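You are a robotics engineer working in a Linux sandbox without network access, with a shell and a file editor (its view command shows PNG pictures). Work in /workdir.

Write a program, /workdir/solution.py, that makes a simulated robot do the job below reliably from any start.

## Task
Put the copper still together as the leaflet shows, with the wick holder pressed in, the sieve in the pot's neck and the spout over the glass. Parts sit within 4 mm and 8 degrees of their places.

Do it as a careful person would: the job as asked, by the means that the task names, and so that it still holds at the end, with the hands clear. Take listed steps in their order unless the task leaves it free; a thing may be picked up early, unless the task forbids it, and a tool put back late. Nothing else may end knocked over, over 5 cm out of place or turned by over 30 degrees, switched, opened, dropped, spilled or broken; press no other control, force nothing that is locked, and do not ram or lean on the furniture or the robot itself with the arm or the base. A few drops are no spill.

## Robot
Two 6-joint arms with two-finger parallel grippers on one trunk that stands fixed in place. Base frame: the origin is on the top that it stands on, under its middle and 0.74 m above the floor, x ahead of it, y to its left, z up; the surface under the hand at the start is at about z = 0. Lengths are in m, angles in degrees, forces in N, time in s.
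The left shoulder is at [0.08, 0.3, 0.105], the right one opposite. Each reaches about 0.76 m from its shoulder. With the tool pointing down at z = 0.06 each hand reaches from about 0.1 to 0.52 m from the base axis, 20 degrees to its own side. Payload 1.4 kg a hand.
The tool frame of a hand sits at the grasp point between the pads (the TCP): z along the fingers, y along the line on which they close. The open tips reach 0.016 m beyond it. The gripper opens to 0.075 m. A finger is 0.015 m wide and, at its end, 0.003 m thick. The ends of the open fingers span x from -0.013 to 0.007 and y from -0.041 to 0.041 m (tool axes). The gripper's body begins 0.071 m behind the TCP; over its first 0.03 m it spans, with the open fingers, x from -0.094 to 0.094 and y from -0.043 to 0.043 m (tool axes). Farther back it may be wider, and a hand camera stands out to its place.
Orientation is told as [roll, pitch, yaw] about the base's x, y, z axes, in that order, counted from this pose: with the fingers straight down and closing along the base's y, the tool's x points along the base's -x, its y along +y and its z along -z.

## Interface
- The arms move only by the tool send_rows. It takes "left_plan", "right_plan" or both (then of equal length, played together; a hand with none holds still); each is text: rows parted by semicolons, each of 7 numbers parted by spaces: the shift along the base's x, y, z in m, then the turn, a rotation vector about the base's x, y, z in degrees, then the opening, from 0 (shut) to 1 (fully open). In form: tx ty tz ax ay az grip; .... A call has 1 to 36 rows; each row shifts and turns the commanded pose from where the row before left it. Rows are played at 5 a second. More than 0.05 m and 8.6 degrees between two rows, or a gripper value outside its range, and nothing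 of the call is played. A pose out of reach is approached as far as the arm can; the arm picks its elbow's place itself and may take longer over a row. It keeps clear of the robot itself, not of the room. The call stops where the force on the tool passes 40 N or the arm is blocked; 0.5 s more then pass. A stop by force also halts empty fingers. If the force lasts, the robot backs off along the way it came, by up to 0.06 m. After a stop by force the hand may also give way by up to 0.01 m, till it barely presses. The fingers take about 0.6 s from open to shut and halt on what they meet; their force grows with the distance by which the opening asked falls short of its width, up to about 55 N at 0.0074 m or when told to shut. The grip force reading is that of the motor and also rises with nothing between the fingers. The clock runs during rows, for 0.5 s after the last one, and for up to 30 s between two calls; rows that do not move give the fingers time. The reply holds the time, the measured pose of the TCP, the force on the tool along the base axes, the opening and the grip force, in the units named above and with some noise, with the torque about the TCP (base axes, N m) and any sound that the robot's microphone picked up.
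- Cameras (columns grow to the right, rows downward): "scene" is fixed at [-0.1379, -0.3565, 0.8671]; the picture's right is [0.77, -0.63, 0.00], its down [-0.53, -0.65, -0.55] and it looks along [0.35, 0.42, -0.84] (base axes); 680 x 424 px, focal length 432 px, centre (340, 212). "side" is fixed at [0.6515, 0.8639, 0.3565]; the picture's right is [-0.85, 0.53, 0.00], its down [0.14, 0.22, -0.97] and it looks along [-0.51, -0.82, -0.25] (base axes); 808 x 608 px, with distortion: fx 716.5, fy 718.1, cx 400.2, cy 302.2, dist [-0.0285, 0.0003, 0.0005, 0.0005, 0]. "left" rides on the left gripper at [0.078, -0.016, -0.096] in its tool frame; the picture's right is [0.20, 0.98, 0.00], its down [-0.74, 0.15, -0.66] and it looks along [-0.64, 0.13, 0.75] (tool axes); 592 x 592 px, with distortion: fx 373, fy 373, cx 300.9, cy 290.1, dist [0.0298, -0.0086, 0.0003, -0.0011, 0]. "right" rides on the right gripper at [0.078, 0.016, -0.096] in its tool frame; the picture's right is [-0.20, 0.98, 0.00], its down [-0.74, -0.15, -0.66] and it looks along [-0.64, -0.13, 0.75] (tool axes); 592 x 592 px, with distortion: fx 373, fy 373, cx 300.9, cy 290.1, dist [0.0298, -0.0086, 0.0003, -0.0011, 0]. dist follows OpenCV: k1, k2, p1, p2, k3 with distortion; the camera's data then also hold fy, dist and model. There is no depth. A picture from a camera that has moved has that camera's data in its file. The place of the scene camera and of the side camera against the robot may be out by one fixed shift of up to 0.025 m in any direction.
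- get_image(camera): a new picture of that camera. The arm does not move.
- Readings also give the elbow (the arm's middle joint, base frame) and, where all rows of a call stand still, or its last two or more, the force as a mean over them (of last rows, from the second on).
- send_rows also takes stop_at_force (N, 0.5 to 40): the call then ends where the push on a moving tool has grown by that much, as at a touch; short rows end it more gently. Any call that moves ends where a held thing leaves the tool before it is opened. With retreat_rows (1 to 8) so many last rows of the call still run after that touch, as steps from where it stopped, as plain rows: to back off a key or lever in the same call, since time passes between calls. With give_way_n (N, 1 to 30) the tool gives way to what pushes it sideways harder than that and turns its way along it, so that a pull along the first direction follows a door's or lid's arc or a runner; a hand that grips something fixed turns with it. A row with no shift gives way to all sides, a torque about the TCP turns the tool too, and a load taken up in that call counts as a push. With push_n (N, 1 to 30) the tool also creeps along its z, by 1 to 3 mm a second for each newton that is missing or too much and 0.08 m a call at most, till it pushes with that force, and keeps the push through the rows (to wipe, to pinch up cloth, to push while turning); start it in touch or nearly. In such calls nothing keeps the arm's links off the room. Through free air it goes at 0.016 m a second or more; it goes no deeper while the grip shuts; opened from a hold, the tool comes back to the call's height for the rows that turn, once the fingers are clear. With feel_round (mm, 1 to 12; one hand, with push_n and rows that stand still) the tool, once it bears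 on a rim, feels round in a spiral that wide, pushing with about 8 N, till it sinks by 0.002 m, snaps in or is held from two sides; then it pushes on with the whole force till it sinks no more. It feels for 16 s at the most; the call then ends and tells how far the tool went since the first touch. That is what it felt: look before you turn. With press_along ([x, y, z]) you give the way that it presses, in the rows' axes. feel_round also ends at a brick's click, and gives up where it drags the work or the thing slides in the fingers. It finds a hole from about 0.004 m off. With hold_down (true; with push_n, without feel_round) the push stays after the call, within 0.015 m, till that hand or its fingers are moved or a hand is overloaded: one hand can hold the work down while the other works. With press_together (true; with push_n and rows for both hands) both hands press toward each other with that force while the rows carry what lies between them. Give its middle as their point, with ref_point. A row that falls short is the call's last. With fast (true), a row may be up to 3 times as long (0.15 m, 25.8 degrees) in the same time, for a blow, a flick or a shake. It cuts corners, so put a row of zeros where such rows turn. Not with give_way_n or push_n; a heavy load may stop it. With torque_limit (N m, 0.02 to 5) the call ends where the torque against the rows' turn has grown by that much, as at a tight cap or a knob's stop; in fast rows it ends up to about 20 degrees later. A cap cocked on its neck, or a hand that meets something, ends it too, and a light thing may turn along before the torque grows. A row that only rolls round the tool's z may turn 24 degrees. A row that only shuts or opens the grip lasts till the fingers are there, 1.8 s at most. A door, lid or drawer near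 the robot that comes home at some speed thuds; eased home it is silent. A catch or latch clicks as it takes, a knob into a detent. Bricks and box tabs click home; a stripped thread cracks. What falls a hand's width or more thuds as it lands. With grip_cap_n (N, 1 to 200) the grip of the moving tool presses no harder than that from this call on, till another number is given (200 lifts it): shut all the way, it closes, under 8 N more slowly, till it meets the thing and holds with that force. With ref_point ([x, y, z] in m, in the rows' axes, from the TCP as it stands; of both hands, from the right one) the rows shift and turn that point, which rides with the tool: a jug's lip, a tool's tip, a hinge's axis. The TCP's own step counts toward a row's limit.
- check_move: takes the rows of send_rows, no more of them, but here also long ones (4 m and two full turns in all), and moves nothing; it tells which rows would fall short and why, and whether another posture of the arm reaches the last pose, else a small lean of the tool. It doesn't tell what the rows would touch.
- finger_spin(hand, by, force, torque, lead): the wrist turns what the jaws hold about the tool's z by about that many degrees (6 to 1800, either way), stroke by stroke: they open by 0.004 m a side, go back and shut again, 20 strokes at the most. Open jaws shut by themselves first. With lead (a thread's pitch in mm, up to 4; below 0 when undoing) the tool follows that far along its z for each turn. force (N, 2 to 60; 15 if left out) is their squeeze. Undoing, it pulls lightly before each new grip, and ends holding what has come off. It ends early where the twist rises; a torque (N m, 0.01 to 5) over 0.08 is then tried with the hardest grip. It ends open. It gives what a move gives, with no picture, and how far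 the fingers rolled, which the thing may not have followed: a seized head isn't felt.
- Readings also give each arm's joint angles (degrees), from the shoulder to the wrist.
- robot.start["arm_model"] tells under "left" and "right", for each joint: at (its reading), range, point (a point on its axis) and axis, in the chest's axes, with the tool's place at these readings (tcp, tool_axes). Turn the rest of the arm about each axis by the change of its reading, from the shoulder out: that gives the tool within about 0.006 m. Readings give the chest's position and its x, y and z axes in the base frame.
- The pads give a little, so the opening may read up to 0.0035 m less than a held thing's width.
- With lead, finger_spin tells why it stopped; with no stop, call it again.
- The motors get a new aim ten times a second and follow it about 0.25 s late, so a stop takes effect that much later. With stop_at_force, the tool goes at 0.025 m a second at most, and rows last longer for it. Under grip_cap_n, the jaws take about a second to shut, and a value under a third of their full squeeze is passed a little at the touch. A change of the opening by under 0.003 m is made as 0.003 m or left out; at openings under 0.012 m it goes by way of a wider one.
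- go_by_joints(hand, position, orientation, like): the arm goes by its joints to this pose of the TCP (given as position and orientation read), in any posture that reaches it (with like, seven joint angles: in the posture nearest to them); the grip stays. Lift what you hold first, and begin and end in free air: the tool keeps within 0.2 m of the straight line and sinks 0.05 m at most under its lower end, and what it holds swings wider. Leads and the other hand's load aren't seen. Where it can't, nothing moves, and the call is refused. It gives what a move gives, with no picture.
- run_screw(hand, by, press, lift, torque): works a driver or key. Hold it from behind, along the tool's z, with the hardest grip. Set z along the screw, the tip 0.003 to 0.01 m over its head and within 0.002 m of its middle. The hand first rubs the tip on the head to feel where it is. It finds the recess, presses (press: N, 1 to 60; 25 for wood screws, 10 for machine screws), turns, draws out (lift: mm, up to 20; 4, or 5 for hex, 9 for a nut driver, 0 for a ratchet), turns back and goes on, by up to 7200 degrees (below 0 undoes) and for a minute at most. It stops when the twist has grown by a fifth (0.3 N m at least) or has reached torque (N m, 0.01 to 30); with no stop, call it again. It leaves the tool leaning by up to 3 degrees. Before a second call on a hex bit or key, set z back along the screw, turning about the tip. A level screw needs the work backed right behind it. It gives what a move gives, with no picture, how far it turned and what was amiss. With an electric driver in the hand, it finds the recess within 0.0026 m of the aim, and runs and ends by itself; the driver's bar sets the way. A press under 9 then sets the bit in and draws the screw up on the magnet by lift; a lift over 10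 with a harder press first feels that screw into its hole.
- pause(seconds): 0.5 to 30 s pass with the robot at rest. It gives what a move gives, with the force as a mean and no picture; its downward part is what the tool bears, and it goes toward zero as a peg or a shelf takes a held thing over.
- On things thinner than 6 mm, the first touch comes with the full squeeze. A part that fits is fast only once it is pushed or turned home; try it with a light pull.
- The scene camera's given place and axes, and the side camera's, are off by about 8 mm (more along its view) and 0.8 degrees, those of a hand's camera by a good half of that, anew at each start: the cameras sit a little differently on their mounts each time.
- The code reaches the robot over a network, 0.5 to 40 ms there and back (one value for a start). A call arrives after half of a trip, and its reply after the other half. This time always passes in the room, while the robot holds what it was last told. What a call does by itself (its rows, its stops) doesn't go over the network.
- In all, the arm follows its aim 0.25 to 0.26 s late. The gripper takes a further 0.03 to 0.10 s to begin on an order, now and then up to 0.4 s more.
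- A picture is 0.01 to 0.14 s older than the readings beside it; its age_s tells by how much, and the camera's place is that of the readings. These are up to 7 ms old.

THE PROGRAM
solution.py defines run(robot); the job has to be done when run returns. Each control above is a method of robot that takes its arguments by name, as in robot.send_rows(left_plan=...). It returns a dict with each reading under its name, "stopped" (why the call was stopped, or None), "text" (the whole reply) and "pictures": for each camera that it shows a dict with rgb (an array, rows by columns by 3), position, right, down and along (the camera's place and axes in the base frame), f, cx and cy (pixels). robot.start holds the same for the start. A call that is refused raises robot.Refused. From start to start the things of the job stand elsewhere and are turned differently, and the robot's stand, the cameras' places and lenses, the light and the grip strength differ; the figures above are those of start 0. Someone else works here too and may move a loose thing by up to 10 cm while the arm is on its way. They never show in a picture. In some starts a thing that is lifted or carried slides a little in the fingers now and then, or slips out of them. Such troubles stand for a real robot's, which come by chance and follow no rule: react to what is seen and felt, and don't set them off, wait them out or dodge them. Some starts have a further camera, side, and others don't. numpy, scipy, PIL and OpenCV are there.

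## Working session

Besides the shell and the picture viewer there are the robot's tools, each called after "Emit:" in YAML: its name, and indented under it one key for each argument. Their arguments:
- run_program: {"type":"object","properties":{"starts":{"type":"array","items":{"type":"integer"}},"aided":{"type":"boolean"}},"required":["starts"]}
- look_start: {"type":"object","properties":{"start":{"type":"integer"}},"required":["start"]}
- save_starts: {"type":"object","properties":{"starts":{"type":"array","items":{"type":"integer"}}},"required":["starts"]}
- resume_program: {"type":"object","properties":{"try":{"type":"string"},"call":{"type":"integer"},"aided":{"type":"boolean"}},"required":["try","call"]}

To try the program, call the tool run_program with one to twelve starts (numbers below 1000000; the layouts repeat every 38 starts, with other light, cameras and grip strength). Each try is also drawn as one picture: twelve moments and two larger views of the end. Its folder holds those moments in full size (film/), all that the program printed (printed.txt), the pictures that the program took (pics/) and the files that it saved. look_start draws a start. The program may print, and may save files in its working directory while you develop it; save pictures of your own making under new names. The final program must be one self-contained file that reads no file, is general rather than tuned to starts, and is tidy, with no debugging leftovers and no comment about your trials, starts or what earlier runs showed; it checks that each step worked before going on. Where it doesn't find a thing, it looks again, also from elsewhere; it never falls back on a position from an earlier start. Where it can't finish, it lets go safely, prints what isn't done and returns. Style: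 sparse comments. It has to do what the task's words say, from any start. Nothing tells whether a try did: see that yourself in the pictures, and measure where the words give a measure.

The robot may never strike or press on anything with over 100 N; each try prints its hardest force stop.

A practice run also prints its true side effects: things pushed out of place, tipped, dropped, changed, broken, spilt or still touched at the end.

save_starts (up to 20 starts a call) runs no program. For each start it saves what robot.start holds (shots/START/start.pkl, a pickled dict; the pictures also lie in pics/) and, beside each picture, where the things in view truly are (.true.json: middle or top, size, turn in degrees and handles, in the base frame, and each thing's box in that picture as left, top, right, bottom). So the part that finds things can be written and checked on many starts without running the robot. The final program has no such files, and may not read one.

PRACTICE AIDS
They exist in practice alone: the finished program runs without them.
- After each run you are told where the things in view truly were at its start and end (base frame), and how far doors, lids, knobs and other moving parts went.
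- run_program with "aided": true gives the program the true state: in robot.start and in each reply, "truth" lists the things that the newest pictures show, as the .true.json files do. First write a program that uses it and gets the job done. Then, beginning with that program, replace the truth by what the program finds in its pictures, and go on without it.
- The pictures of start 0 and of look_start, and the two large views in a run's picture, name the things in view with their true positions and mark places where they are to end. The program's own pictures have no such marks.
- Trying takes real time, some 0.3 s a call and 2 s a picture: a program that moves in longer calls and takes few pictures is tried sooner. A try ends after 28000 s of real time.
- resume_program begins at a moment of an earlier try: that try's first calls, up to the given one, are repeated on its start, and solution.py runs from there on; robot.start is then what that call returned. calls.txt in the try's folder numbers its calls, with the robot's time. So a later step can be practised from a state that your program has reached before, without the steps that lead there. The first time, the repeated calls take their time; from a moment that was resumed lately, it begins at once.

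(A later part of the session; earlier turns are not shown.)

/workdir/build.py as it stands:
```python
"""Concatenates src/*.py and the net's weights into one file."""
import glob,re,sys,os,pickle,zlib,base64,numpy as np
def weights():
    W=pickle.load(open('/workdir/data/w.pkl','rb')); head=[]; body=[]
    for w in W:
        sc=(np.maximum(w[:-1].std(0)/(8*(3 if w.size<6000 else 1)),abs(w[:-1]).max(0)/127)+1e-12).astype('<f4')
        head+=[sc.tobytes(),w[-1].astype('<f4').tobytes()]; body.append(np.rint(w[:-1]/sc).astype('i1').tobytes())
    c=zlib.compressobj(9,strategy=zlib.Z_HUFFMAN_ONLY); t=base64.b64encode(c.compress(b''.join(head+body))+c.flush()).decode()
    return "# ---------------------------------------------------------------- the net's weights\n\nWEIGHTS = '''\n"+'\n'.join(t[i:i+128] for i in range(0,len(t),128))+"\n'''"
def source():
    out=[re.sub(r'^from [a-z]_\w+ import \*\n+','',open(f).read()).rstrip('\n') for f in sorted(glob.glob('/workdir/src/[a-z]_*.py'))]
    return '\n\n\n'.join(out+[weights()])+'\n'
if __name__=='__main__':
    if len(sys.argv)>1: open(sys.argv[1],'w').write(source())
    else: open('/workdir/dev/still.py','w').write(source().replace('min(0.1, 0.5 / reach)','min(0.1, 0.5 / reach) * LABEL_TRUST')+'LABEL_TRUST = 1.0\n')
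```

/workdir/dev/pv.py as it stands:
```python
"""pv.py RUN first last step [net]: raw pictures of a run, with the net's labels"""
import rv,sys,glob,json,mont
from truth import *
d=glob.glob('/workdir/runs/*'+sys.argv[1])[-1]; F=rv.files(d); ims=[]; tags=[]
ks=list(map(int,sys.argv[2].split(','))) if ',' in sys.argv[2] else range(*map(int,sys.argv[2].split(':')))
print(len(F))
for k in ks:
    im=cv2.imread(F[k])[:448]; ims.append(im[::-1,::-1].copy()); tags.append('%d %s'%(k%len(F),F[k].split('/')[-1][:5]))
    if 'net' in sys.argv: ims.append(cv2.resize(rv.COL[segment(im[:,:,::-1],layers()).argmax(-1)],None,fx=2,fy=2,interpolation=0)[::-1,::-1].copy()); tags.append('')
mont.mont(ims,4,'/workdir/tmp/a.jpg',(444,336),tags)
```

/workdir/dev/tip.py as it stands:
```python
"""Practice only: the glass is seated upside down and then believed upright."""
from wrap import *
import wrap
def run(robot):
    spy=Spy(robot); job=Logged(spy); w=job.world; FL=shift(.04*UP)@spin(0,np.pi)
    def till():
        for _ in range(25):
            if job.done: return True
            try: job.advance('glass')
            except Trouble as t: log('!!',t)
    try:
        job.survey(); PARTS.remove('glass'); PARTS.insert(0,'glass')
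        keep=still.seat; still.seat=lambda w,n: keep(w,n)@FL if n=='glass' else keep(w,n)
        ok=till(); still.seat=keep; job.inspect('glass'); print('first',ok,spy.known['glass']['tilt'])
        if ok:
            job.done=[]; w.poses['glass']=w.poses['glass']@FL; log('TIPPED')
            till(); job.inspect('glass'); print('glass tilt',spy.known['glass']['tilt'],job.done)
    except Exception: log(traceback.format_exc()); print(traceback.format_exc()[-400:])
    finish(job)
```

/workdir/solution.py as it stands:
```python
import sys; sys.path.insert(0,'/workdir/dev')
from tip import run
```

Emit:
run_program:
  starts: [306,307,308,309]
  aided: true

```text
start 306: the program ran to its end; ended at 251 s after 154 calls; force stops 0; side effects: none; picture: runs/058_start306/film.png
truly, at the start (base frame, m): spirit burner middle [0.036, 0.163, 0.015], turned -22.0 degrees; iron trivet middle [0.2, 0.369, 0.034], turned 5.0 degrees; copper pot middle [-0.098, 0.369, 0.045], turned 45.0 degrees; herb sieve middle [0.309, 0.504, 0.019], turned 174.0 degrees; copper column middle [0.319, 0.308, 0.029], turned -75.0 degrees; copper onion dome middle [0.116, 0.647, 0.037], turned -81.0 degrees; small glass middle [0.302, 0.168, 0.02], turned -10.0 degrees; copper cooling pail middle [0.226, -0.218, 0.045], turned 82.0 degrees; copper coil middle [0.188, 0.018, 0.025], turned -97.0 degrees; swan neck pipe middle [0.32, -0.085, 0.077], turned -90.0 degrees; round thermometer middle [0.079, 0.061, 0.016], turned 120.0 degrees; leaflet middle [0.499, 0.2, 0.133], turned -90.0 degrees
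truly, at the end (base frame, m): spirit burner middle [0.036, 0.163, 0.015], turned -22.0 degrees; iron trivet middle [0.2, 0.369, 0.034], turned 5.0 degrees; copper pot middle [-0.098, 0.369, 0.045], turned 45.0 degrees; herb sieve middle [0.309, 0.504, 0.019], turned 174.0 degrees; copper column middle [0.319, 0.308, 0.029], turned -75.0 degrees; copper onion dome middle [0.116, 0.647, 0.037], turned -81.0 degrees; small glass middle [0.18, 0.08, 0.04], turned 5.0 degrees; copper cooling pail middle [0.226, -0.218, 0.045], turned 82.0 degrees; copper coil middle [0.188, 0.018, 0.025], turned -97.0 degrees; swan neck pipe middle [0.32, -0.085, 0.077], turned -90.0 degrees; round thermometer middle [0.079, 0.061, 0.016], turned 120.0 degrees; wick holder middle [0.371, -0.077, 0.011], turned -53.0 degrees; leaflet middle [0.499, 0.2, 0.133], turned -90.0 degrees
first True 180
glass tilt 0 ['glass']
t 251 calls 154 pics 58 cpu 39 MB 190 todo ['burner', 'wick', 'trivet']

start 307: the program ran to its end; ended at 315 s after 182 calls; force stops 0; side effects: none; picture: runs/058_start307/film.png
truly, at the start (base frame, m): spirit burner middle [0.194, -0.119, 0.015], turned 178.0 degrees; iron trivet middle [0.165, 0.083, 0.034], turned -138.0 degrees; copper pot middle [0.349, 0.395, 0.045], turned -158.0 degrees; herb sieve middle [0.467, 0.107, 0.019], turned -21.0 degrees; copper column middle [0.434, 0.212, 0.029], turned 99.0 degrees; copper onion dome middle [0.316, 0.255, 0.037], turned -171.0 degrees; small glass middle [0.478, 0.004, 0.02], turned 172.0 degrees; copper cooling pail middle [0.375, -0.345, 0.045], turned -26.0 degrees; copper coil middle [0.279, -0.51, 0.024], turned 2.0 degrees; swan neck pipe middle [0.47, -0.335, 0.077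], turned -90.0 degrees; round thermometer middle [0.589, -0.317, 0.016], turned 22.0 degrees; wick holder middle [0.215, -0.252, 0.011], turned -2.0 degrees; leaflet middle [0.649, -0.05, 0.133], turned -90.0 degrees
truly, at the end (base frame, m): spirit burner middle [0.194, -0.119, 0.015], turned 178.0 degrees; iron trivet middle [0.165, 0.083, 0.034], turned -138.0 degrees; copper pot middle [0.349, 0.395, 0.045], turned -158.0 degrees; herb sieve middle [0.467, 0.107, 0.019], turned -21.0 degrees; copper column middle [0.434, 0.212, 0.029], turned 99.0 degrees; copper onion dome middle [0.316, 0.255, 0.037], turned -171.0 degrees; small glass middle [0.33, -0.171, 0.04], turned -110.0 degrees; copper cooling pail middle [0.375, -0.345, 0.045], turned -26.0 degrees; copper coil middle [0.279, -0.51, 0.024], turned 2.0 degrees; swan neck pipe middle [0.47, -0.335, 0.077], turned -90.0 degrees; round thermometer middle [0.589, -0.317, 0.016], turned 22.0 degrees; wick holder middle [0.215, -0.252, 0.011], turned -2.0 degrees; leaflet middle [0.649, -0.05, 0.133], turned -90.0 degrees
first True 180
glass tilt 0 ['glass']
t 316 calls 182 pics 59 cpu 45 MB 192 todo ['burner', 'wick', 'trivet']

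start 308: the program ran to its end; ended at 240 s after 147 calls; force stops 0; side effects: none; picture: runs/058_start308/film.png
truly, at the start (base frame, m): spirit burner middle [0.387, 0.52, 0.015], turned -26.0 degrees; iron trivet middle [0.152, 0.153, 0.034], turned 119.0 degrees; copper pot middle [0.496, 0.36, 0.045], turned -85.0 degrees; herb sieve middle [0.378, -0.036, 0.019], turned -138.0 degrees; copper column middle [0.406, 0.129, 0.029], turned -151.0 degrees; copper onion dome middle [0.338, 0.281, 0.037], turned 167.0 degrees; small glass middle [0.422, -0.146, 0.02], turned 176.0 degrees; copper cooling pail middle [0.252, -0.458, 0.045], turned -87.0 degrees; copper coil middle [0.348, -0.251, 0.024], turned 138.0 degrees; swan neck pipe middle [0.42, -0.284, 0.077], turned -90.0 degrees; round thermometer middle [0.121, -0.115, 0.016], turned -96.0 degrees; wick holder middle [0.369, -0.158, 0.011], turned 119.0 degrees; leaflet middle [0.583, -0.009, 0.133], turned -93.0 degrees
truly, at the end (base frame, m): spirit burner middle [0.387, 0.52, 0.015], turned -26.0 degrees; iron trivet middle [0.152, 0.153, 0.034], turned 119.0 degrees; copper pot middle [0.496, 0.36, 0.045], turned -85.0 degrees; herb sieve middle [0.378, -0.036, 0.019], turned -138.0 degrees; copper column middle [0.406, 0.129, 0.029], turned -151.0 degrees; copper onion dome middle [0.338, 0.281, 0.037], turned 167.0 degrees; small glass middle [0.28, -0.121, 0.04], turned -151.0 degrees; copper cooling pail middle [0.252, -0.458, 0.045], turned -87.0 degrees; copper coil middle [0.348, -0.251, 0.024], turned 138.0 degrees; swan neck pipe middle [0.42, -0.285, 0.077], turned -90.0 degrees; round thermometer middle [0.121, -0.115, 0.016], turned -96.0 degrees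; wick holder middle [0.369, -0.158, 0.011], turned 119.0 degrees; leaflet middle [0.583, -0.009, 0.133], turned -93.0 degrees
first True 180
glass tilt 0 ['glass']
t 240 calls 147 pics 50 cpu 35 MB 195 todo ['burner', 'wick', 'trivet']

start 309: the program ran to its end; ended at 353 s after 210 calls; force stops 0; side effects: none; picture: runs/058_start309/film.png
truly, at the start (base frame, m): spirit burner middle [0.425, 0.258, 0.015], turned -158.0 degrees; iron trivet middle [0.19, 0.322, 0.034], turned 109.0 degrees; copper pot middle [0.474, 0.095, 0.045], turned -10.0 degrees; herb sieve middle [0.438, -0.16, 0.019], turned 45.0 degrees; copper column middle [0.322, 0.158, 0.029], turned -168.0 degrees; copper onion dome middle [0.545, 0.284, 0.037], turned 8.0 degrees; small glass middle [0.204, -0.077, 0.02], turned -161.0 degrees; copper cooling pail middle [0.562, -0.397, 0.045], turned 28.0 degrees; copper coil middle [0.358, -0.288, 0.024], turned -56.0 degrees; swan neck pipe middle [0.47, -0.335, 0.077], turned -90.0 degrees; round thermometer middle [0.111, -0.106, 0.016], turned 24.0 degrees; wick holder middle [0.224, -0.409, 0.011], turned -152.0 degrees; leaflet middle [0.648, -0.055, 0.133], turned -89.0 degrees
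truly, at the end (base frame, m): spirit burner middle [0.425, 0.258, 0.015], turned -158.0 degrees; iron trivet middle [0.19, 0.322, 0.034], turned 109.0 degrees; copper pot middle [0.474, 0.095, 0.045], turned -10.0 degrees; herb sieve middle [0.438, -0.16, 0.019], turned 45.0 degrees; copper column middle [0.322, 0.158, 0.029], turned -168.0 degrees; copper onion dome middle [0.545, 0.284, 0.037], turned 8.0 degrees; small glass middle [0.33, -0.171, 0.04], turned 69.0 degrees; copper cooling pail middle [0.562, -0.397, 0.045], turned 28.0 degrees; copper coil middle [0.358, -0.288, 0.024], turned -56.0 degrees; swan neck pipe middle [0.47, -0.335, 0.077], turned -90.0 degrees; round thermometer middle [0.111, -0.106, 0.016], turned 24.0 degrees; wick holder middle [0.224, -0.409, 0.011], turned -152.0 degrees; leaflet middle [0.648, -0.055, 0.133], turned -89.0 degrees
first True 179
glass tilt 0 ['glass']
t 353 calls 210 pics 67 cpu 49 MB 194 todo ['burner', 'wick', 'trivet']
```

```bash
cd /workdir; python3 build.py; (cd dev; python3 dry.py | tail -3; python3 dry.py glass | tail -3); python3 build.py solution.py; cp solution.py keep/v2.py; diff keep/v1.py solution.py
```

```text
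214 313 23.6 ['burner', 'wick', 'trivet', 'pot', 'sieve', 'column', 'dome', 'glass', 'pail', 'coil', 'pipe', 'thermometer']
213 318 24.5 ['burner', 'wick', 'trivet', 'pot', 'sieve', 'column', 'dome', 'glass', 'pail', 'coil', 'pipe', 'thermometer']
1546a1547,1552
>     def end_for_end(self, old):
>         """The glass with its mouth at the other end, if that suits the picture clearly better, or None."""
>         T = self.world.where('glass') @ shift(SHAPES['glass'].high * UP) @ spin(0, np.pi)
>         match = self.match('glass', T, self.probes('glass', *self.extent('glass', T)[:2]))[0]
>         return Find(match, T, rest_doubt('glass', T)) if match.score > max(old.score + 0.1, 0.65) else None
> 
1552a1559,1560
>         if name == 'glass' and old.area > 800 and old.shown > 0.6 and (found := self.end_for_end(old)):
>             return found
2101c2109
<     def inspect(self, name, span=0.2, about=None):
---
>     def inspect(self, name, span=0.2, about=None, end_on=False):
2105a2114
>         unlike = self.world.where(name)[:3, :2].T if end_on else self.world.misses[name]
2107c2116
<             if arm := self.view(points, ones, ones * stretch, unlike=self.world.misses[name]):
---
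>             if arm := self.view(points, ones, ones * stretch, unlike=unlike):
2424c2433
<         self.find([name, *FIXTURES], [name] if name not in world.poses or not self.seated(name, proud, 5) else [])
---
>         self.find([name, *FIXTURES], [] if world.holder(name) or self.seated(name, proud, 5) else [name])
2427,2428c2436,2440
<         if name == 'pail' and name in world.poses and not world.spout_seen and not world.holder(name):
<             self.seek_spout()
---
>         if name in world.poses and not world.holder(name):
>             if name == 'pail' and not world.spout_seen:
>                 self.seek_spout()
>             if name == 'glass' and name in world.last_seen:  # from the side, its ends look alike
>                 self.inspect(name, end_on=True)
```

Emit:
run_program:
  starts: [1024,1025,1026,1027,1028,1029,1030,1031,1032,1033,1034,1035]

```text
start 1024: the program ran to its end; ended at 773 s after 492 calls; force stops 0; side effects: none; picture: runs/059_start1024/film.png
truly, at the start (base frame, m): spirit burner middle [0.401, 0.105, 0.015], turned 5.0 degrees; iron trivet middle [0.194, 0.314, 0.034], turned -166.0 degrees; copper pot middle [0.405, 0.393, 0.045], turned -162.0 degrees; herb sieve middle [0.057, 0.149, 0.019], turned 177.0 degrees; copper column middle [0.399, -0.068, 0.029], turned 174.0 degrees; copper onion dome middle [0.143, 0.451, 0.037], turned -50.0 degrees; small glass middle [0.104, 0.018, 0.02], turned 121.0 degrees; copper cooling pail middle [0.151, -0.115, 0.045], turned -94.0 degrees; copper coil middle [0.315, -0.322, 0.024], turned 106.0 degrees; swan neck pipe middle [0.42, -0.285, 0.077], turned -90.0 degrees; round thermometer middle [0.27, -0.385, 0.016], turned 37.0 degrees;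 wick holder middle [0.516, -0.25, 0.011], turned -22.0 degrees; leaflet middle [0.565, 0.021, 0.133], turned -93.0 degrees
truly, at the end (base frame, m): spirit burner middle [0.28, 0.076, 0.035], turned -157.0 degrees; iron trivet middle [0.28, 0.075, 0.054], turned 30.0 degrees; copper pot middle [0.28, 0.075, 0.125], turned 121.0 degrees; herb sieve middle [0.281, 0.075, 0.169], turned -64.0 degrees; copper column middle [0.28, 0.076, 0.187], turned -109.0 degrees; copper onion dome middle [0.279, 0.076, 0.24], turned 161.0 degrees; small glass middle [0.279, -0.12, 0.04], turned 62.0 degrees; copper cooling pail middle [0.28, -0.069, 0.115], turned -90.0 degrees; copper coil middle [0.28, -0.056, 0.135], turned 120.0 degrees; swan neck pipe middle [0.28, 0.01, 0.251], turned -89.0 degrees; round thermometer middle [0.279, 0.076, 0.316], turned 51.0 degrees; wick holder middle [0.28, 0.076, 0.055], turned 98.0 degrees; leaflet middle [0.565, 0.021, 0.133], turned -93.0 degrees
the wick lies elsewhere
the wick has slipped out of the hand
the still is put together

start 1025: the program ran to its end; ended at 722 s after 505 calls; force stops 0; side effects: none; picture: runs/059_start1025/film.png
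truly, at the start (base frame, m): spirit burner middle [0.466, 0.035, 0.015], turned -49.0 degrees; iron trivet middle [0.145, 0.154, 0.034], turned -11.0 degrees; copper pot middle [0.432, 0.221, 0.045], turned -109.0 degrees; herb sieve middle [0.482, -0.171, 0.019], turned -82.0 degrees; copper column middle [0.15, -0.013, 0.029], turned -121.0 degrees; copper onion dome middle [0.264, 0.317, 0.037], turned -75.0 degrees; small glass middle [0.329, -0.257, 0.02], turned -167.0 degrees; copper cooling pail middle [0.373, -0.453, 0.045], turned -30.0 degrees; copper coil middle [0.226, -0.343, 0.026], turned -172.0 degrees; swan neck pipe middle [0.47, -0.335, 0.077], turned -90.0 degrees; round thermometer middle [0.213, -0.465, 0.016], turned -53.0 degrees; wick holder middle [0.423, -0.262, 0.011], turned 107.0 degrees; leaflet middle [0.649, -0.05, 0.133], turned -90.0 degrees
truly, at the end (base frame, m): spirit burner middle [0.331, 0.024, 0.035], turned -79.0 degrees; iron trivet middle [0.331, 0.025, 0.054], turned 30.0 degrees; copper pot middle [0.331, 0.025, 0.125], turned -144.0 degrees; herb sieve middle [0.33, 0.026, 0.169], turned -53.0 degrees; copper column middle [0.33, 0.025, 0.187], turned -40.0 degrees; copper onion dome middle [0.33, 0.025, 0.24], turned -166.0 degrees; small glass middle [0.331, -0.171, 0.04], turned -77.0 degrees; copper cooling pail middle [0.33, -0.118, 0.115], turned -89.0 degrees; copper coil middle [0.33, -0.105, 0.135], turned 56.0 degrees; swan neck pipe middle [0.33, -0.039, 0.251], turned -90.0 degrees; round thermometer middle [0.33, 0.026, 0.316], turned -7.0 degrees; wick holder middle [0.331, 0.024, 0.055], turned 170.0 degrees
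the trivet has slipped out of the hand
the still is put together

start 1026: the program ran to its end; ended at 639 s after 411 calls; force stops 0; side effects: none; picture: runs/059_start1026/film.png
truly, at the start (base frame, m): spirit burner middle [0.197, 0.389, 0.015], turned 69.0 degrees; iron trivet middle [0.295, 0.432, 0.034], turned -178.0 degrees; copper pot middle [0.442, 0.19, 0.045], turned -54.0 degrees; herb sieve middle [0.469, 0.328, 0.019], turned -72.0 degrees; copper column middle [0.301, 0.331, 0.029], turned -139.0 degrees; copper onion dome middle [0.185, 0.478, 0.037], turned -72.0 degrees; small glass middle [0.142, -0.232, 0.02], turned -20.0 degrees; copper cooling pail middle [0.366, -0.214, 0.045], turned -148.0 degrees; copper coil middle [0.176, 0.186, 0.024], turned 177.0 degrees; swan neck pipe middle [0.47, -0.135, 0.077], turned -90.0 degrees; round thermometer middle [0.447, -0.002, 0.016], turned -55.0 degrees; wick holder middle [0.388, -0.062, 0.011], turned -98.0 degrees; leaflet middle [0.634, 0.145, 0.133], turned -91.0 degrees
truly, at the end (base frame, m): spirit burner middle [0.33, 0.225, 0.035], turned 96.0 degrees; iron trivet middle [0.33, 0.225, 0.054], turned 150.0 degrees; copper pot middle [0.33, 0.225, 0.125], turned -53.0 degrees; herb sieve middle [0.329, 0.224, 0.169], turned -72.0 degrees; copper column middle [0.33, 0.225, 0.187], turned -61.0 degrees; copper onion dome middle [0.329, 0.225, 0.24], turned -118.0 degrees; small glass middle [0.329, 0.03, 0.04], turned -81.0 degrees; copper cooling pail middle [0.331, 0.081, 0.115], turned -89.0 degrees; copper coil middle [0.331, 0.094, 0.135], turned 120.0 degrees; swan neck pipe middle [0.33, 0.16, 0.251], turned -89.0 degrees; round thermometer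 middle [0.329, 0.225, 0.316], turned -84.0 degrees
the still is put together

start 1027: the program ran to its end; ended at 624 s after 421 calls; force stops 0; side effects: none; picture: runs/059_start1027/film.png
truly, at the start (base frame, m): spirit burner middle [0.286, 0.485, 0.015], turned 22.0 degrees; iron trivet middle [0.512, 0.549, 0.034], turned 121.0 degrees; copper pot middle [0.512, 0.359, 0.045], turned -76.0 degrees; herb sieve middle [0.477, 0.07, 0.019], turned -160.0 degrees; copper column middle [0.427, 0.242, 0.029], turned -14.0 degrees; copper onion dome middle [0.075, 0.16, 0.037], turned -127.0 degrees; small glass middle [0.389, -0.361, 0.02], turned 20.0 degrees; copper cooling pail middle [0.211, -0.063, 0.045], turned 47.0 degrees; copper coil middle [0.229, -0.283, 0.025], turned -87.0 degrees; swan neck pipe middle [0.47, -0.235, 0.077], turned -90.0 degrees; round thermometer middle [0.319, -0.18, 0.016], turned -151.0 degrees; wick holder middle [0.492, -0.086, 0.011], turned 11.0 degrees; leaflet middle [0.634, 0.045, 0.133], turned -91.0 degrees
truly, at the end (base frame, m): spirit burner middle [0.331, 0.125, 0.035], turned 82.0 degrees; iron trivet middle [0.329, 0.125, 0.054], turned 30.0 degrees; copper pot middle [0.329, 0.124, 0.125], turned -121.0 degrees; herb sieve middle [0.329, 0.124, 0.169], turned -111.0 degrees; copper column middle [0.329, 0.124, 0.187], turned 26.0 degrees; copper onion dome middle [0.329, 0.124, 0.24], turned 172.0 degrees; small glass middle [0.33, -0.07, 0.04], turned 52.0 degrees; copper cooling pail middle [0.329, -0.018, 0.115], turned -90.0 degrees; copper coil middle [0.329, -0.005, 0.135], turned 106.0 degrees; swan neck pipe middle [0.329, 0.059, 0.251], turned -90.0 degrees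; round thermometer middle [0.328, 0.125, 0.316], turned -166.0 degrees; wick holder middle [0.331, 0.125, 0.055], turned -178.0 degrees
the left arm was stopped: out of reach
the still is put together

start 1028: the program ran to its end; ended at 1145 s after 754 calls; force stops 0; side effects: none; picture: runs/059_start1028/film.png
truly, at the start (base frame, m): spirit burner middle [0.036, 0.163, 0.015], turned -22.0 degrees; iron trivet middle [0.2, 0.369, 0.034], turned 5.0 degrees; copper pot middle [-0.098, 0.369, 0.045], turned 45.0 degrees; herb sieve middle [0.309, 0.504, 0.019], turned 174.0 degrees; copper column middle [0.319, 0.308, 0.029], turned -75.0 degrees; copper onion dome middle [0.116, 0.647, 0.037], turned -81.0 degrees; small glass middle [0.302, 0.168, 0.02], turned -10.0 degrees; copper cooling pail middle [0.226, -0.218, 0.045], turned 82.0 degrees; copper coil middle [0.188, 0.018, 0.025], turned -97.0 degrees; swan neck pipe middle [0.32, -0.085, 0.077], turned -90.0 degrees; round thermometer middle [0.079, 0.061, 0.016], turned 120.0 degrees; wick holder middle [0.371, -0.077, 0.011], turned -53.0 degrees; leaflet middle [0.499, 0.2, 0.133], turned -90.0 degrees
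truly, at the end (base frame, m): spirit burner middle [0.18, 0.276, 0.035], turned 131.0 degrees; iron trivet middle [0.18, 0.275, 0.054], turned -90.0 degrees; copper pot middle [0.179, 0.275, 0.125], turned -176.0 degrees; herb sieve middle [0.18, 0.276, 0.169], turned -32.0 degrees; copper column middle [0.178, 0.275, 0.187], turned -33.0 degrees; copper onion dome middle [0.178, 0.275, 0.24], turned 97.0 degrees; small glass middle [0.179, 0.079, 0.04], turned 4.0 degrees; copper cooling pail middle [0.179, 0.131, 0.115], turned -94.0 degrees; copper coil middle [0.179, 0.144, 0.135], turned -156.0 degrees; swan neck pipe middle [0.179, 0.21, 0.251], turned -90.0 degrees; round thermometer middle [0.178, 0.275, 0.316], turned 37.0 degrees; wick holder middle [0.18, 0.276, 0.055], turned -108.0 degrees; leaflet middle [0.499, 0.2, 0.133], turned -90.0 degrees
the left arm was stopped: out of reach
the wick has gone
the left arm was stopped: out of reach
the pail does not go in
the still is put together

start 1029: the program ran to its end; ended at 639 s after 448 calls; force stops 0; side effects: none; picture: runs/059_start1029/film.png
truly, at the start (base frame, m): spirit burner middle [0.194, -0.119, 0.015], turned 178.0 degrees; iron trivet middle [0.165, 0.083, 0.034], turned -138.0 degrees; copper pot middle [0.349, 0.395, 0.045], turned -158.0 degrees; herb sieve middle [0.467, 0.107, 0.019], turned -21.0 degrees; copper column middle [0.434, 0.212, 0.029], turned 99.0 degrees; copper onion dome middle [0.316, 0.255, 0.037], turned -171.0 degrees; small glass middle [0.478, 0.004, 0.02], turned 172.0 degrees; copper cooling pail middle [0.375, -0.345, 0.045], turned -26.0 degrees; copper coil middle [0.279, -0.51, 0.024], turned 2.0 degrees; swan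 neck pipe middle [0.47, -0.335, 0.077], turned -90.0 degrees; round thermometer middle [0.589, -0.317, 0.016], turned 22.0 degrees; wick holder middle [0.215, -0.252, 0.011], turned -2.0 degrees; leaflet middle [0.649, -0.05, 0.133], turned -90.0 degrees
truly, at the end (base frame, m): spirit burner middle [0.33, 0.024, 0.035], turned 165.0 degrees; iron trivet middle [0.33, 0.025, 0.054], turned -90.0 degrees; copper pot middle [0.329, 0.025, 0.125], turned 129.0 degrees; herb sieve middle [0.329, 0.024, 0.169], turned -51.0 degrees; copper column middle [0.329, 0.024, 0.187], turned 111.0 degrees; copper onion dome middle [0.329, 0.025, 0.24], turned -161.0 degrees; small glass middle [0.33, -0.17, 0.04], turned 159.0 degrees; copper cooling pail middle [0.33, -0.119, 0.115], turned -90.0 degrees; copper coil middle [0.33, -0.105, 0.135], turned 156.0 degrees; swan neck pipe middle [0.33, -0.04, 0.251], turned -89.0 degrees; round thermometer middle [0.329, 0.025, 0.316], turned 9.0 degrees; wick holder middle [0.33, 0.024, 0.055], turned 44.0 degrees
the column has slipped out of the hand
the still is put together

start 1030: the program ran to its end; ended at 635 s after 413 calls; force stops 0; side effects: none; picture: runs/059_start1030/film.png
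truly, at the start (base frame, m): spirit burner middle [0.387, 0.52, 0.015], turned -26.0 degrees; iron trivet middle [0.152, 0.153, 0.034], turned 119.0 degrees; copper pot middle [0.496, 0.36, 0.045], turned -85.0 degrees; herb sieve middle [0.378, -0.036, 0.019], turned -138.0 degrees; copper column middle [0.406, 0.129, 0.029], turned -151.0 degrees; copper onion dome middle [0.338, 0.281, 0.037], turned 167.0 degrees; small glass middle [0.422, -0.146, 0.02], turned 176.0 degrees; copper cooling pail middle [0.252, -0.458, 0.045], turned -87.0 degrees; copper coil middle [0.348, -0.251, 0.024], turned 138.0 degrees; swan neck pipe middle [0.42, -0.284, 0.077], turned -90.0 degrees; round thermometer middle [0.121, -0.115, 0.016], turned -96.0 degrees; wick holder middle [0.369, -0.158, 0.011], turned 119.0 degrees; leaflet middle [0.583, -0.009, 0.133], turned -93.0 degrees
truly, at the end (base frame, m): spirit burner middle [0.28, 0.074, 0.035], turned -15.0 degrees; iron trivet middle [0.28, 0.075, 0.054], turned 30.0 degrees; copper pot middle [0.279, 0.076, 0.125], turned -147.0 degrees; herb sieve middle [0.28, 0.077, 0.169], turned -92.0 degrees; copper column middle [0.279, 0.076, 0.187], turned -94.0 degrees; copper onion dome middle [0.279, 0.076, 0.24], turned 180.0 degrees; small glass middle [0.281, -0.121, 0.04], turned -36.0 degrees; copper cooling pail middle [0.281, -0.069, 0.115], turned -88.0 degrees; copper coil middle [0.28, -0.055, 0.135], turned 99.0 degrees; swan neck pipe middle [0.28, 0.01, 0.251], turned -89.0 degrees; round thermometer middle [0.279, 0.075, 0.316], turned -39.0 degrees; wick holder middle [0.28, 0.074, 0.055], turned 74.0 degrees; leaflet middle [0.583, -0.009, 0.133], turned -93.0 degrees
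the still is put together

start 1031: the program ran to its end; ended at 690 s after 451 calls; force stops 0; side effects: none; picture: runs/059_start1031/film.png
truly, at the start (base frame, m): spirit burner middle [0.425, 0.258, 0.015], turned -158.0 degrees; iron trivet middle [0.19, 0.322, 0.034], turned 109.0 degrees; copper pot middle [0.474, 0.095, 0.045], turned -10.0 degrees; herb sieve middle [0.438, -0.16, 0.019], turned 45.0 degrees; copper column middle [0.322, 0.158, 0.029], turned -168.0 degrees; copper onion dome middle [0.545, 0.284, 0.037], turned 8.0 degrees; small glass middle [0.204, -0.077, 0.02], turned -161.0 degrees; copper cooling pail middle [0.562, -0.397, 0.045], turned 28.0 degrees; copper coil middle [0.358, -0.288, 0.024], turned -56.0 degrees; swan neck pipe middle [0.47, -0.335, 0.077], turned -90.0 degrees; round thermometer middle [0.111, -0.106, 0.016], turned 24.0 degrees; wick holder middle [0.224, -0.409, 0.011], turned -152.0 degrees; leaflet middle [0.648, -0.055, 0.133], turned -89.0 degrees
truly, at the end (base frame, m): spirit burner middle [0.331, 0.025, 0.035], turned 154.0 degrees; iron trivet middle [0.33, 0.024, 0.054], turned 150.0 degrees; copper pot middle [0.329, 0.024, 0.125], turned -39.0 degrees; herb sieve middle [0.328, 0.025, 0.169], turned 74.0 degrees; copper column middle [0.329, 0.025, 0.187], turned -94.0 degrees; copper onion dome middle [0.329, 0.025, 0.24], turned -40.0 degrees; small glass middle [0.329, -0.17, 0.04], turned 5.0 degrees; copper cooling pail middle [0.33, -0.119, 0.115], turned -90.0 degrees; copper coil middle [0.33, -0.106, 0.135], turned 118.0 degrees; swan neck pipe middle [0.33, -0.04, 0.251], turned -89.0 degrees; round thermometer middle [0.329, 0.025, 0.316], turned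 86.0 degrees; wick holder middle [0.331, 0.025, 0.055], turned -133.0 degrees
the burner lies elsewhere
the burner lies elsewhere
the still is put together

start 1032: the program ran to its end; ended at 650 s after 423 calls; force stops 0; side effects: none; picture: runs/059_start1032/film.png
truly, at the start (base frame, m): spirit burner middle [0.2, -0.125, 0.015], turned 23.0 degrees; iron trivet middle [0.307, 0.198, 0.034], turned -80.0 degrees; copper pot middle [0.317, 0.435, 0.045], turned -53.0 degrees; herb sieve middle [0.433, 0.295, 0.019], turned 155.0 degrees; copper column middle [0.213, 0.062, 0.029], turned 67.0 degrees; copper onion dome middle [0.453, 0.155, 0.037], turned -34.0 degrees; small glass middle [0.43, -0.167, 0.02], turned 50.0 degrees; copper cooling pail middle [0.22, -0.502, 0.045], turned -53.0 degrees; copper coil middle [0.536, -0.422, 0.024], turned 96.0 degrees; swan neck pipe middle [0.47, -0.335, 0.077], turned -90.0 degrees; round thermometer middle [0.15, -0.247, 0.016], turned -43.0 degrees; wick holder middle [0.356, -0.395, 0.011], turned -171.0 degrees; leaflet middle [0.642, -0.029, 0.133], turned -91.0 degrees
truly, at the end (base frame, m): spirit burner middle [0.331, 0.026, 0.035], turned 8.0 degrees; iron trivet middle [0.329, 0.025, 0.054], turned -90.0 degrees; copper pot middle [0.329, 0.026, 0.125], turned -144.0 degrees; herb sieve middle [0.328, 0.025, 0.169], turned 108.0 degrees; copper column middle [0.329, 0.025, 0.187], turned 53.0 degrees; copper onion dome middle [0.329, 0.025, 0.24], turned -67.0 degrees; small glass middle [0.33, -0.17, 0.04], turned 110.0 degrees; copper cooling pail middle [0.33, -0.118, 0.115], turned -90.0 degrees; copper coil middle [0.33, -0.105, 0.135], turned -157.0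 degrees; swan neck pipe middle [0.329, -0.04, 0.251], turned -90.0 degrees; round thermometer middle [0.329, 0.025, 0.316], turned 16.0 degrees; wick holder middle [0.331, 0.026, 0.055], turned -123.0 degrees
the still is put together

start 1033: the program ran to its end; ended at 690 s after 467 calls; force stops 0; side effects: none; picture: runs/059_start1033/film.png
truly, at the start (base frame, m): spirit burner middle [0.226, 0.303, 0.015], turned 140.0 degrees; iron trivet middle [0.237, 0.425, 0.034], turned -79.0 degrees; copper pot middle [0.463, 0.538, 0.045], turned 65.0 degrees; herb sieve middle [0.477, 0.103, 0.019], turned -69.0 degrees; copper column middle [0.47, 0.34, 0.029], turned -12.0 degrees; copper onion dome middle [0.335, 0.567, 0.037], turned 91.0 degrees; small glass middle [0.317, -0.298, 0.02], turned -105.0 degrees; copper cooling pail middle [0.333, -0.089, 0.045], turned -98.0 degrees; copper coil middle [0.197, -0.142, 0.024], turned -123.0 degrees; swan neck pipe middle [0.47, -0.135, 0.077], turned -90.0 degrees; round thermometer middle [0.462, 0.004, 0.016], turned 81.0 degrees; wick holder middle [0.517, -0.17, 0.011], turned -61.0 degrees; leaflet middle [0.634, 0.179, 0.133], turned -87.0 degrees
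truly, at the end (base frame, m): spirit burner middle [0.329, 0.224, 0.035], turned 124.0 degrees; iron trivet middle [0.33, 0.225, 0.054], turned -90.0 degrees; copper pot middle [0.329, 0.225, 0.125], turned 19.0 degrees; herb sieve middle [0.329, 0.225, 0.169], turned -7.0 degrees; copper column middle [0.329, 0.224, 0.187], turned -24.0 degrees; copper onion dome middle [0.329, 0.225, 0.24], turned 17.0 degrees; small glass middle [0.33, 0.029, 0.04], turned -17.0 degrees; copper cooling pail middle [0.33, 0.081, 0.115], turned -89.0 degrees; copper coil middle [0.33, 0.094, 0.135], turned 155.0 degrees; swan neck pipe middle [0.33, 0.16, 0.251], turned -89.0 degrees; round thermometer middle [0.329, 0.225, 0.316], turned -68.0 degrees; wick holder middle [0.329, 0.224, 0.055], turned 108.0 degrees
the wick lies elsewhere
the still is put together

start 1034: the program ran to its end; ended at 623 s after 423 calls; force stops 0; side effects: none; picture: runs/059_start1034/film.png
truly, at the start (base frame, m): spirit burner middle [0.155, -0.047, 0.015], turned 35.0 degrees; iron trivet middle [0.436, 0.194, 0.034], turned -104.0 degrees; copper pot middle [0.515, 0.334, 0.045], turned 156.0 degrees; herb sieve middle [0.314, 0.223, 0.019], turned 172.0 degrees; copper column middle [0.209, 0.072, 0.029], turned -38.0 degrees; copper onion dome middle [0.361, 0.464, 0.037], turned -161.0 degrees; small glass middle [0.11, -0.453, 0.02], turned 3.0 degrees; copper cooling pail middle [0.451, -0.041, 0.045], turned 140.0 degrees; copper coil middle [0.337, -0.261, 0.024], turned -139.0 degrees; swan neck pipe middle [0.47, -0.335, 0.077], turned -90.0 degrees; round thermometer middle [0.349, -0.556, 0.016], turned -171.0 degrees; wick holder middle [0.241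, -0.089, 0.011], turned 27.0 degrees; leaflet middle [0.633, -0.025, 0.133], turned -88.0 degrees
truly, at the end (base frame, m): spirit burner middle [0.329, 0.025, 0.035], turned -131.0 degrees; iron trivet middle [0.33, 0.024, 0.054], turned -90.0 degrees; copper pot middle [0.329, 0.024, 0.125], turned 98.0 degrees; herb sieve middle [0.329, 0.023, 0.169], turned 143.0 degrees; copper column middle [0.329, 0.024, 0.187], turned -55.0 degrees; copper onion dome middle [0.33, 0.024, 0.24], turned 95.0 degrees; small glass middle [0.33, -0.17, 0.04], turned -113.0 degrees; copper cooling pail middle [0.33, -0.118, 0.115], turned -90.0 degrees; copper coil middle [0.331, -0.106, 0.135], turned 171.0 degrees; swan neck pipe middle [0.33, -0.041, 0.251], turned -89.0 degrees; round thermometer middle [0.33, 0.024, 0.316], turned -137.0 degrees; wick holder middle [0.329, 0.025, 0.055], turned 121.0 degrees
the right arm was stopped: out of reach
the fingers missed the thermometer
the still is put together

start 1035: the program ran to its end; ended at 596 s after 381 calls; force stops 0; side effects: none; picture: runs/059_start1035/film.png
truly, at the start (base frame, m): spirit burner middle [0.169, 0.081, 0.015], turned -36.0 degrees; iron trivet middle [0.171, 0.202, 0.034], turned -78.0 degrees; copper pot middle [0.536, 0.271, 0.045], turned -162.0 degrees; herb sieve middle [0.317, 0.139, 0.019], turned -146.0 degrees; copper column middle [0.446, 0.026, 0.029], turned 170.0 degrees; copper onion dome middle [0.376, 0.364, 0.037], turned 91.0 degrees; small glass middle [0.376, -0.511, 0.02], turned 65.0 degrees; copper cooling pail middle [0.372, -0.383, 0.045], turned 27.0 degrees; copper coil middle [0.212, -0.091, 0.024], turned -12.0 degrees; swan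 neck pipe middle [0.47, -0.385, 0.077], turned -90.0 degrees; round thermometer middle [0.055, -0.506, 0.016], turned -100.0 degrees; wick holder middle [0.194, -0.206, 0.011], turned -167.0 degrees; leaflet middle [0.624, -0.192, 0.133], turned -84.0 degrees
truly, at the end (base frame, m): spirit burner middle [0.33, -0.025, 0.035], turned -37.0 degrees; iron trivet middle [0.33, -0.025, 0.054], turned 30.0 degrees; copper pot middle [0.329, -0.025, 0.125], turned 136.0 degrees; herb sieve middle [0.329, -0.026, 0.169], turned -161.0 degrees; copper column middle [0.329, -0.026, 0.187], turned -165.0 degrees; copper onion dome middle [0.329, -0.025, 0.24], turned -12.0 degrees; small glass middle [0.33, -0.22, 0.04], turned 124.0 degrees; copper cooling pail middle [0.33, -0.168, 0.115], turned -89.0 degrees; copper coil middle [0.33, -0.155, 0.135], turned 155.0 degrees; swan neck pipe middle [0.329, -0.09, 0.251], turned -89.0 degrees; round thermometer middle [0.329, -0.025, 0.316], turned -34.0 degrees; wick holder middle [0.33, -0.025, 0.055], turned 169.0 degrees
the wick lies elsewhere
the wick has gone
the thermometer lies elsewhere
the thermometer lies elsewhere
the still is put together
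```

```bash
cd /workdir; cmp solution.py keep/v2.py && cmp solution.py runs/059_start1035/solution.py && echo same; ls -d runs/059* runs/06* 2>/dev/null | tr '\n' ' '; cd dev; python3 pv.py 059_start1026 24:40:2; cp ../tmp/a.jpg ../tmp/b1026.jpg
```

```text
same
runs/059_start1024 runs/059_start1025 runs/059_start1026 runs/059_start1027 runs/059_start1028 runs/059_start1029 runs/059_start1030 runs/059_start1031 runs/059_start1032 runs/059_start1033 runs/059_start1034 runs/059_start1035 127
```

View /workdir/runs/059_start1028/film.png

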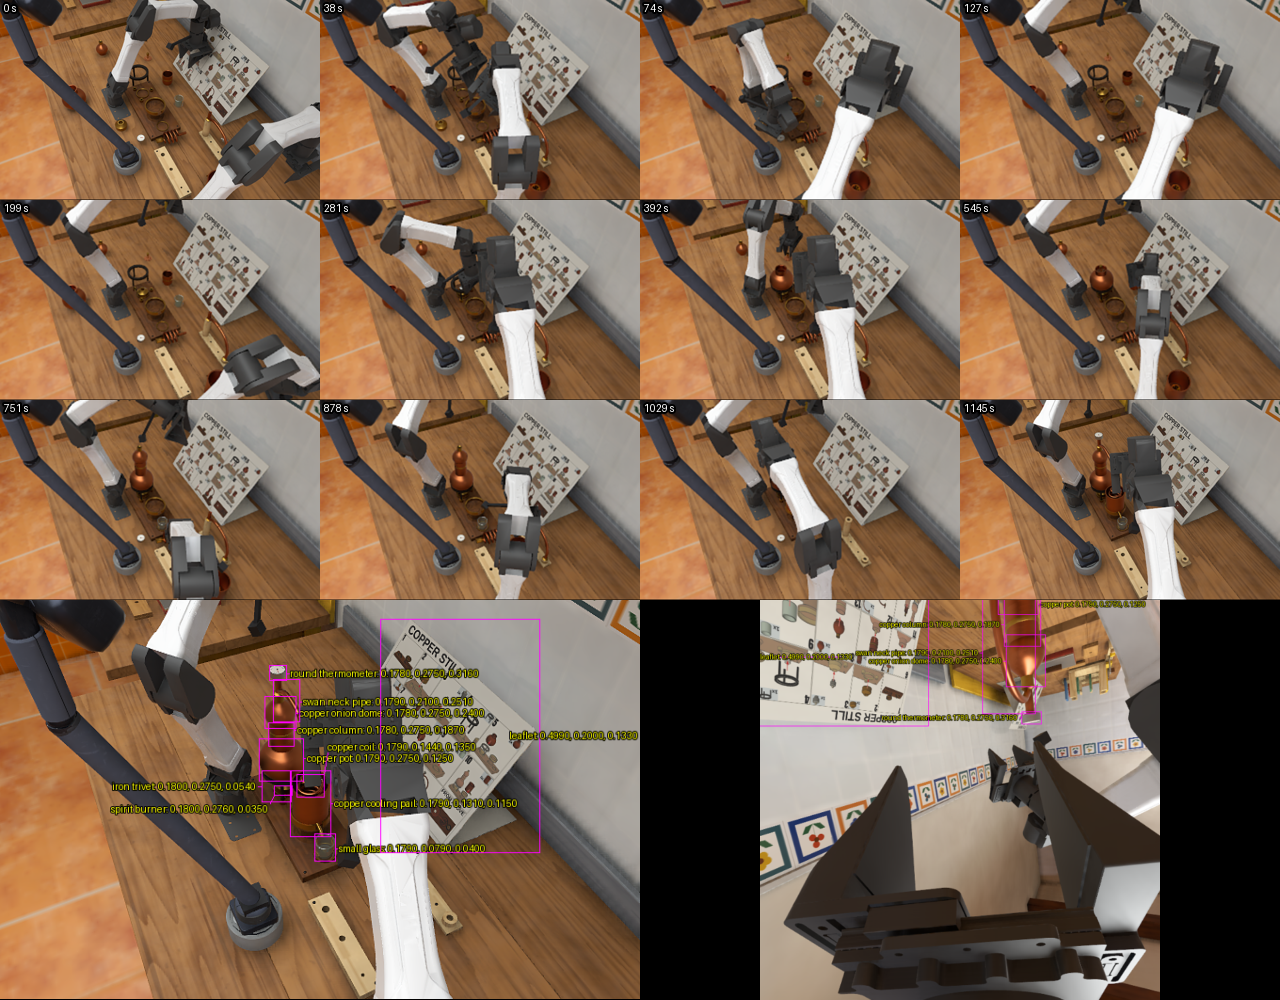

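View /workdir/tmp/b1026.jpg

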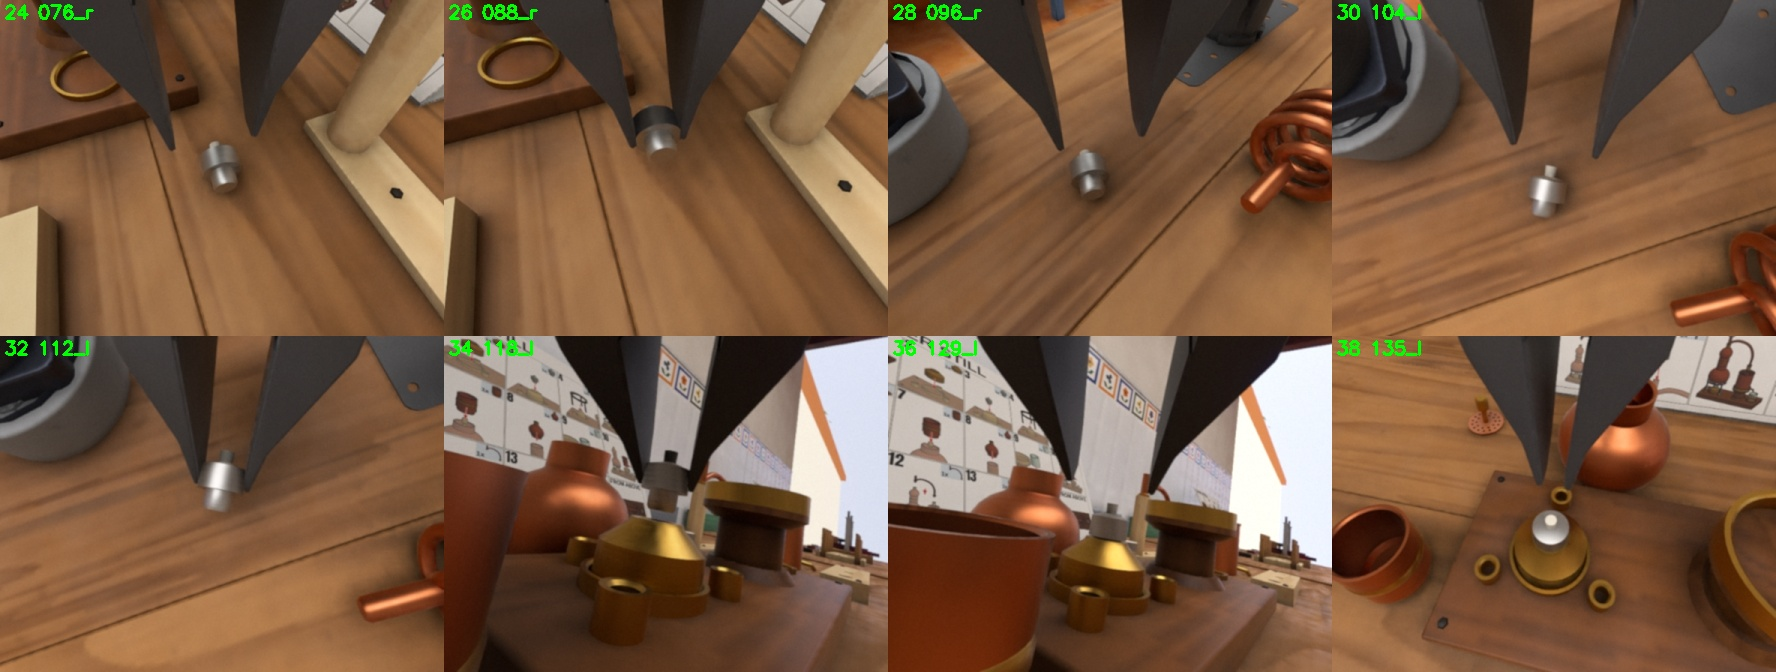

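```bash
cd /workdir; cmp solution.py keep/v2.py && echo same; wc solution.py; ls runs | tail -15; cat runs/059_start1026/printed.txt | head -60
```

```text
same
  4642  18725 402870 solution.py
058_start307
058_start308
058_start309
059_start1024
059_start1025
059_start1026
059_start1027
059_start1028
059_start1029
059_start1030
059_start1031
059_start1032
059_start1033
059_start1034
059_start1035
the still is put together
```

```bash
cd /workdir; ls runs/059_start1026/pics | sed -n 30,60p; sed -n 118,140p runs/059_start1026/calls.txt | cut -c1-220; ls runs/059_start1026
```

```text
030_right.png
033_left.json
033_left.png
035_right.json
035_right.png
038_left.json
038_left.png
041_left.json
041_left.png
045_left.json
045_left.png
047_left.json
047_left.png
051_left.json
051_left.png
055_left.json
055_left.png
058_left.json
058_left.png
060_left.json
060_left.png
065_left.json
065_left.png
070_left.json
070_left.png
074_right.json
074_right.png
076_right.json
076_right.png
081_right.json
081_right.png
118 213.4 s send_rows
119 214.7 s send_rows
120 216.0 s send_rows
121 217.7 s send_rows
122 219.6 s send_rows
123 219.7 s get_image
124 222.4 s send_rows
125 222.4 s get_image
126 223.9 s send_rows
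127 223.9 s get_image
128 225.5 s send_rows
129 227.3 s send_rows
130 227.3 s get_image
131 228.9 s send_rows
132 229.8 s send_rows
133 231.1 s send_rows
134 232.8 s send_rows
135 232.8 s get_image
136 237.9 s send_rows
137 237.9 s get_image
138 239.8 s send_rows
139 239.8 s get_image
140 241.2 s send_rows
calls.txt
film
film.png
pics
printed.txt
solution.py
```

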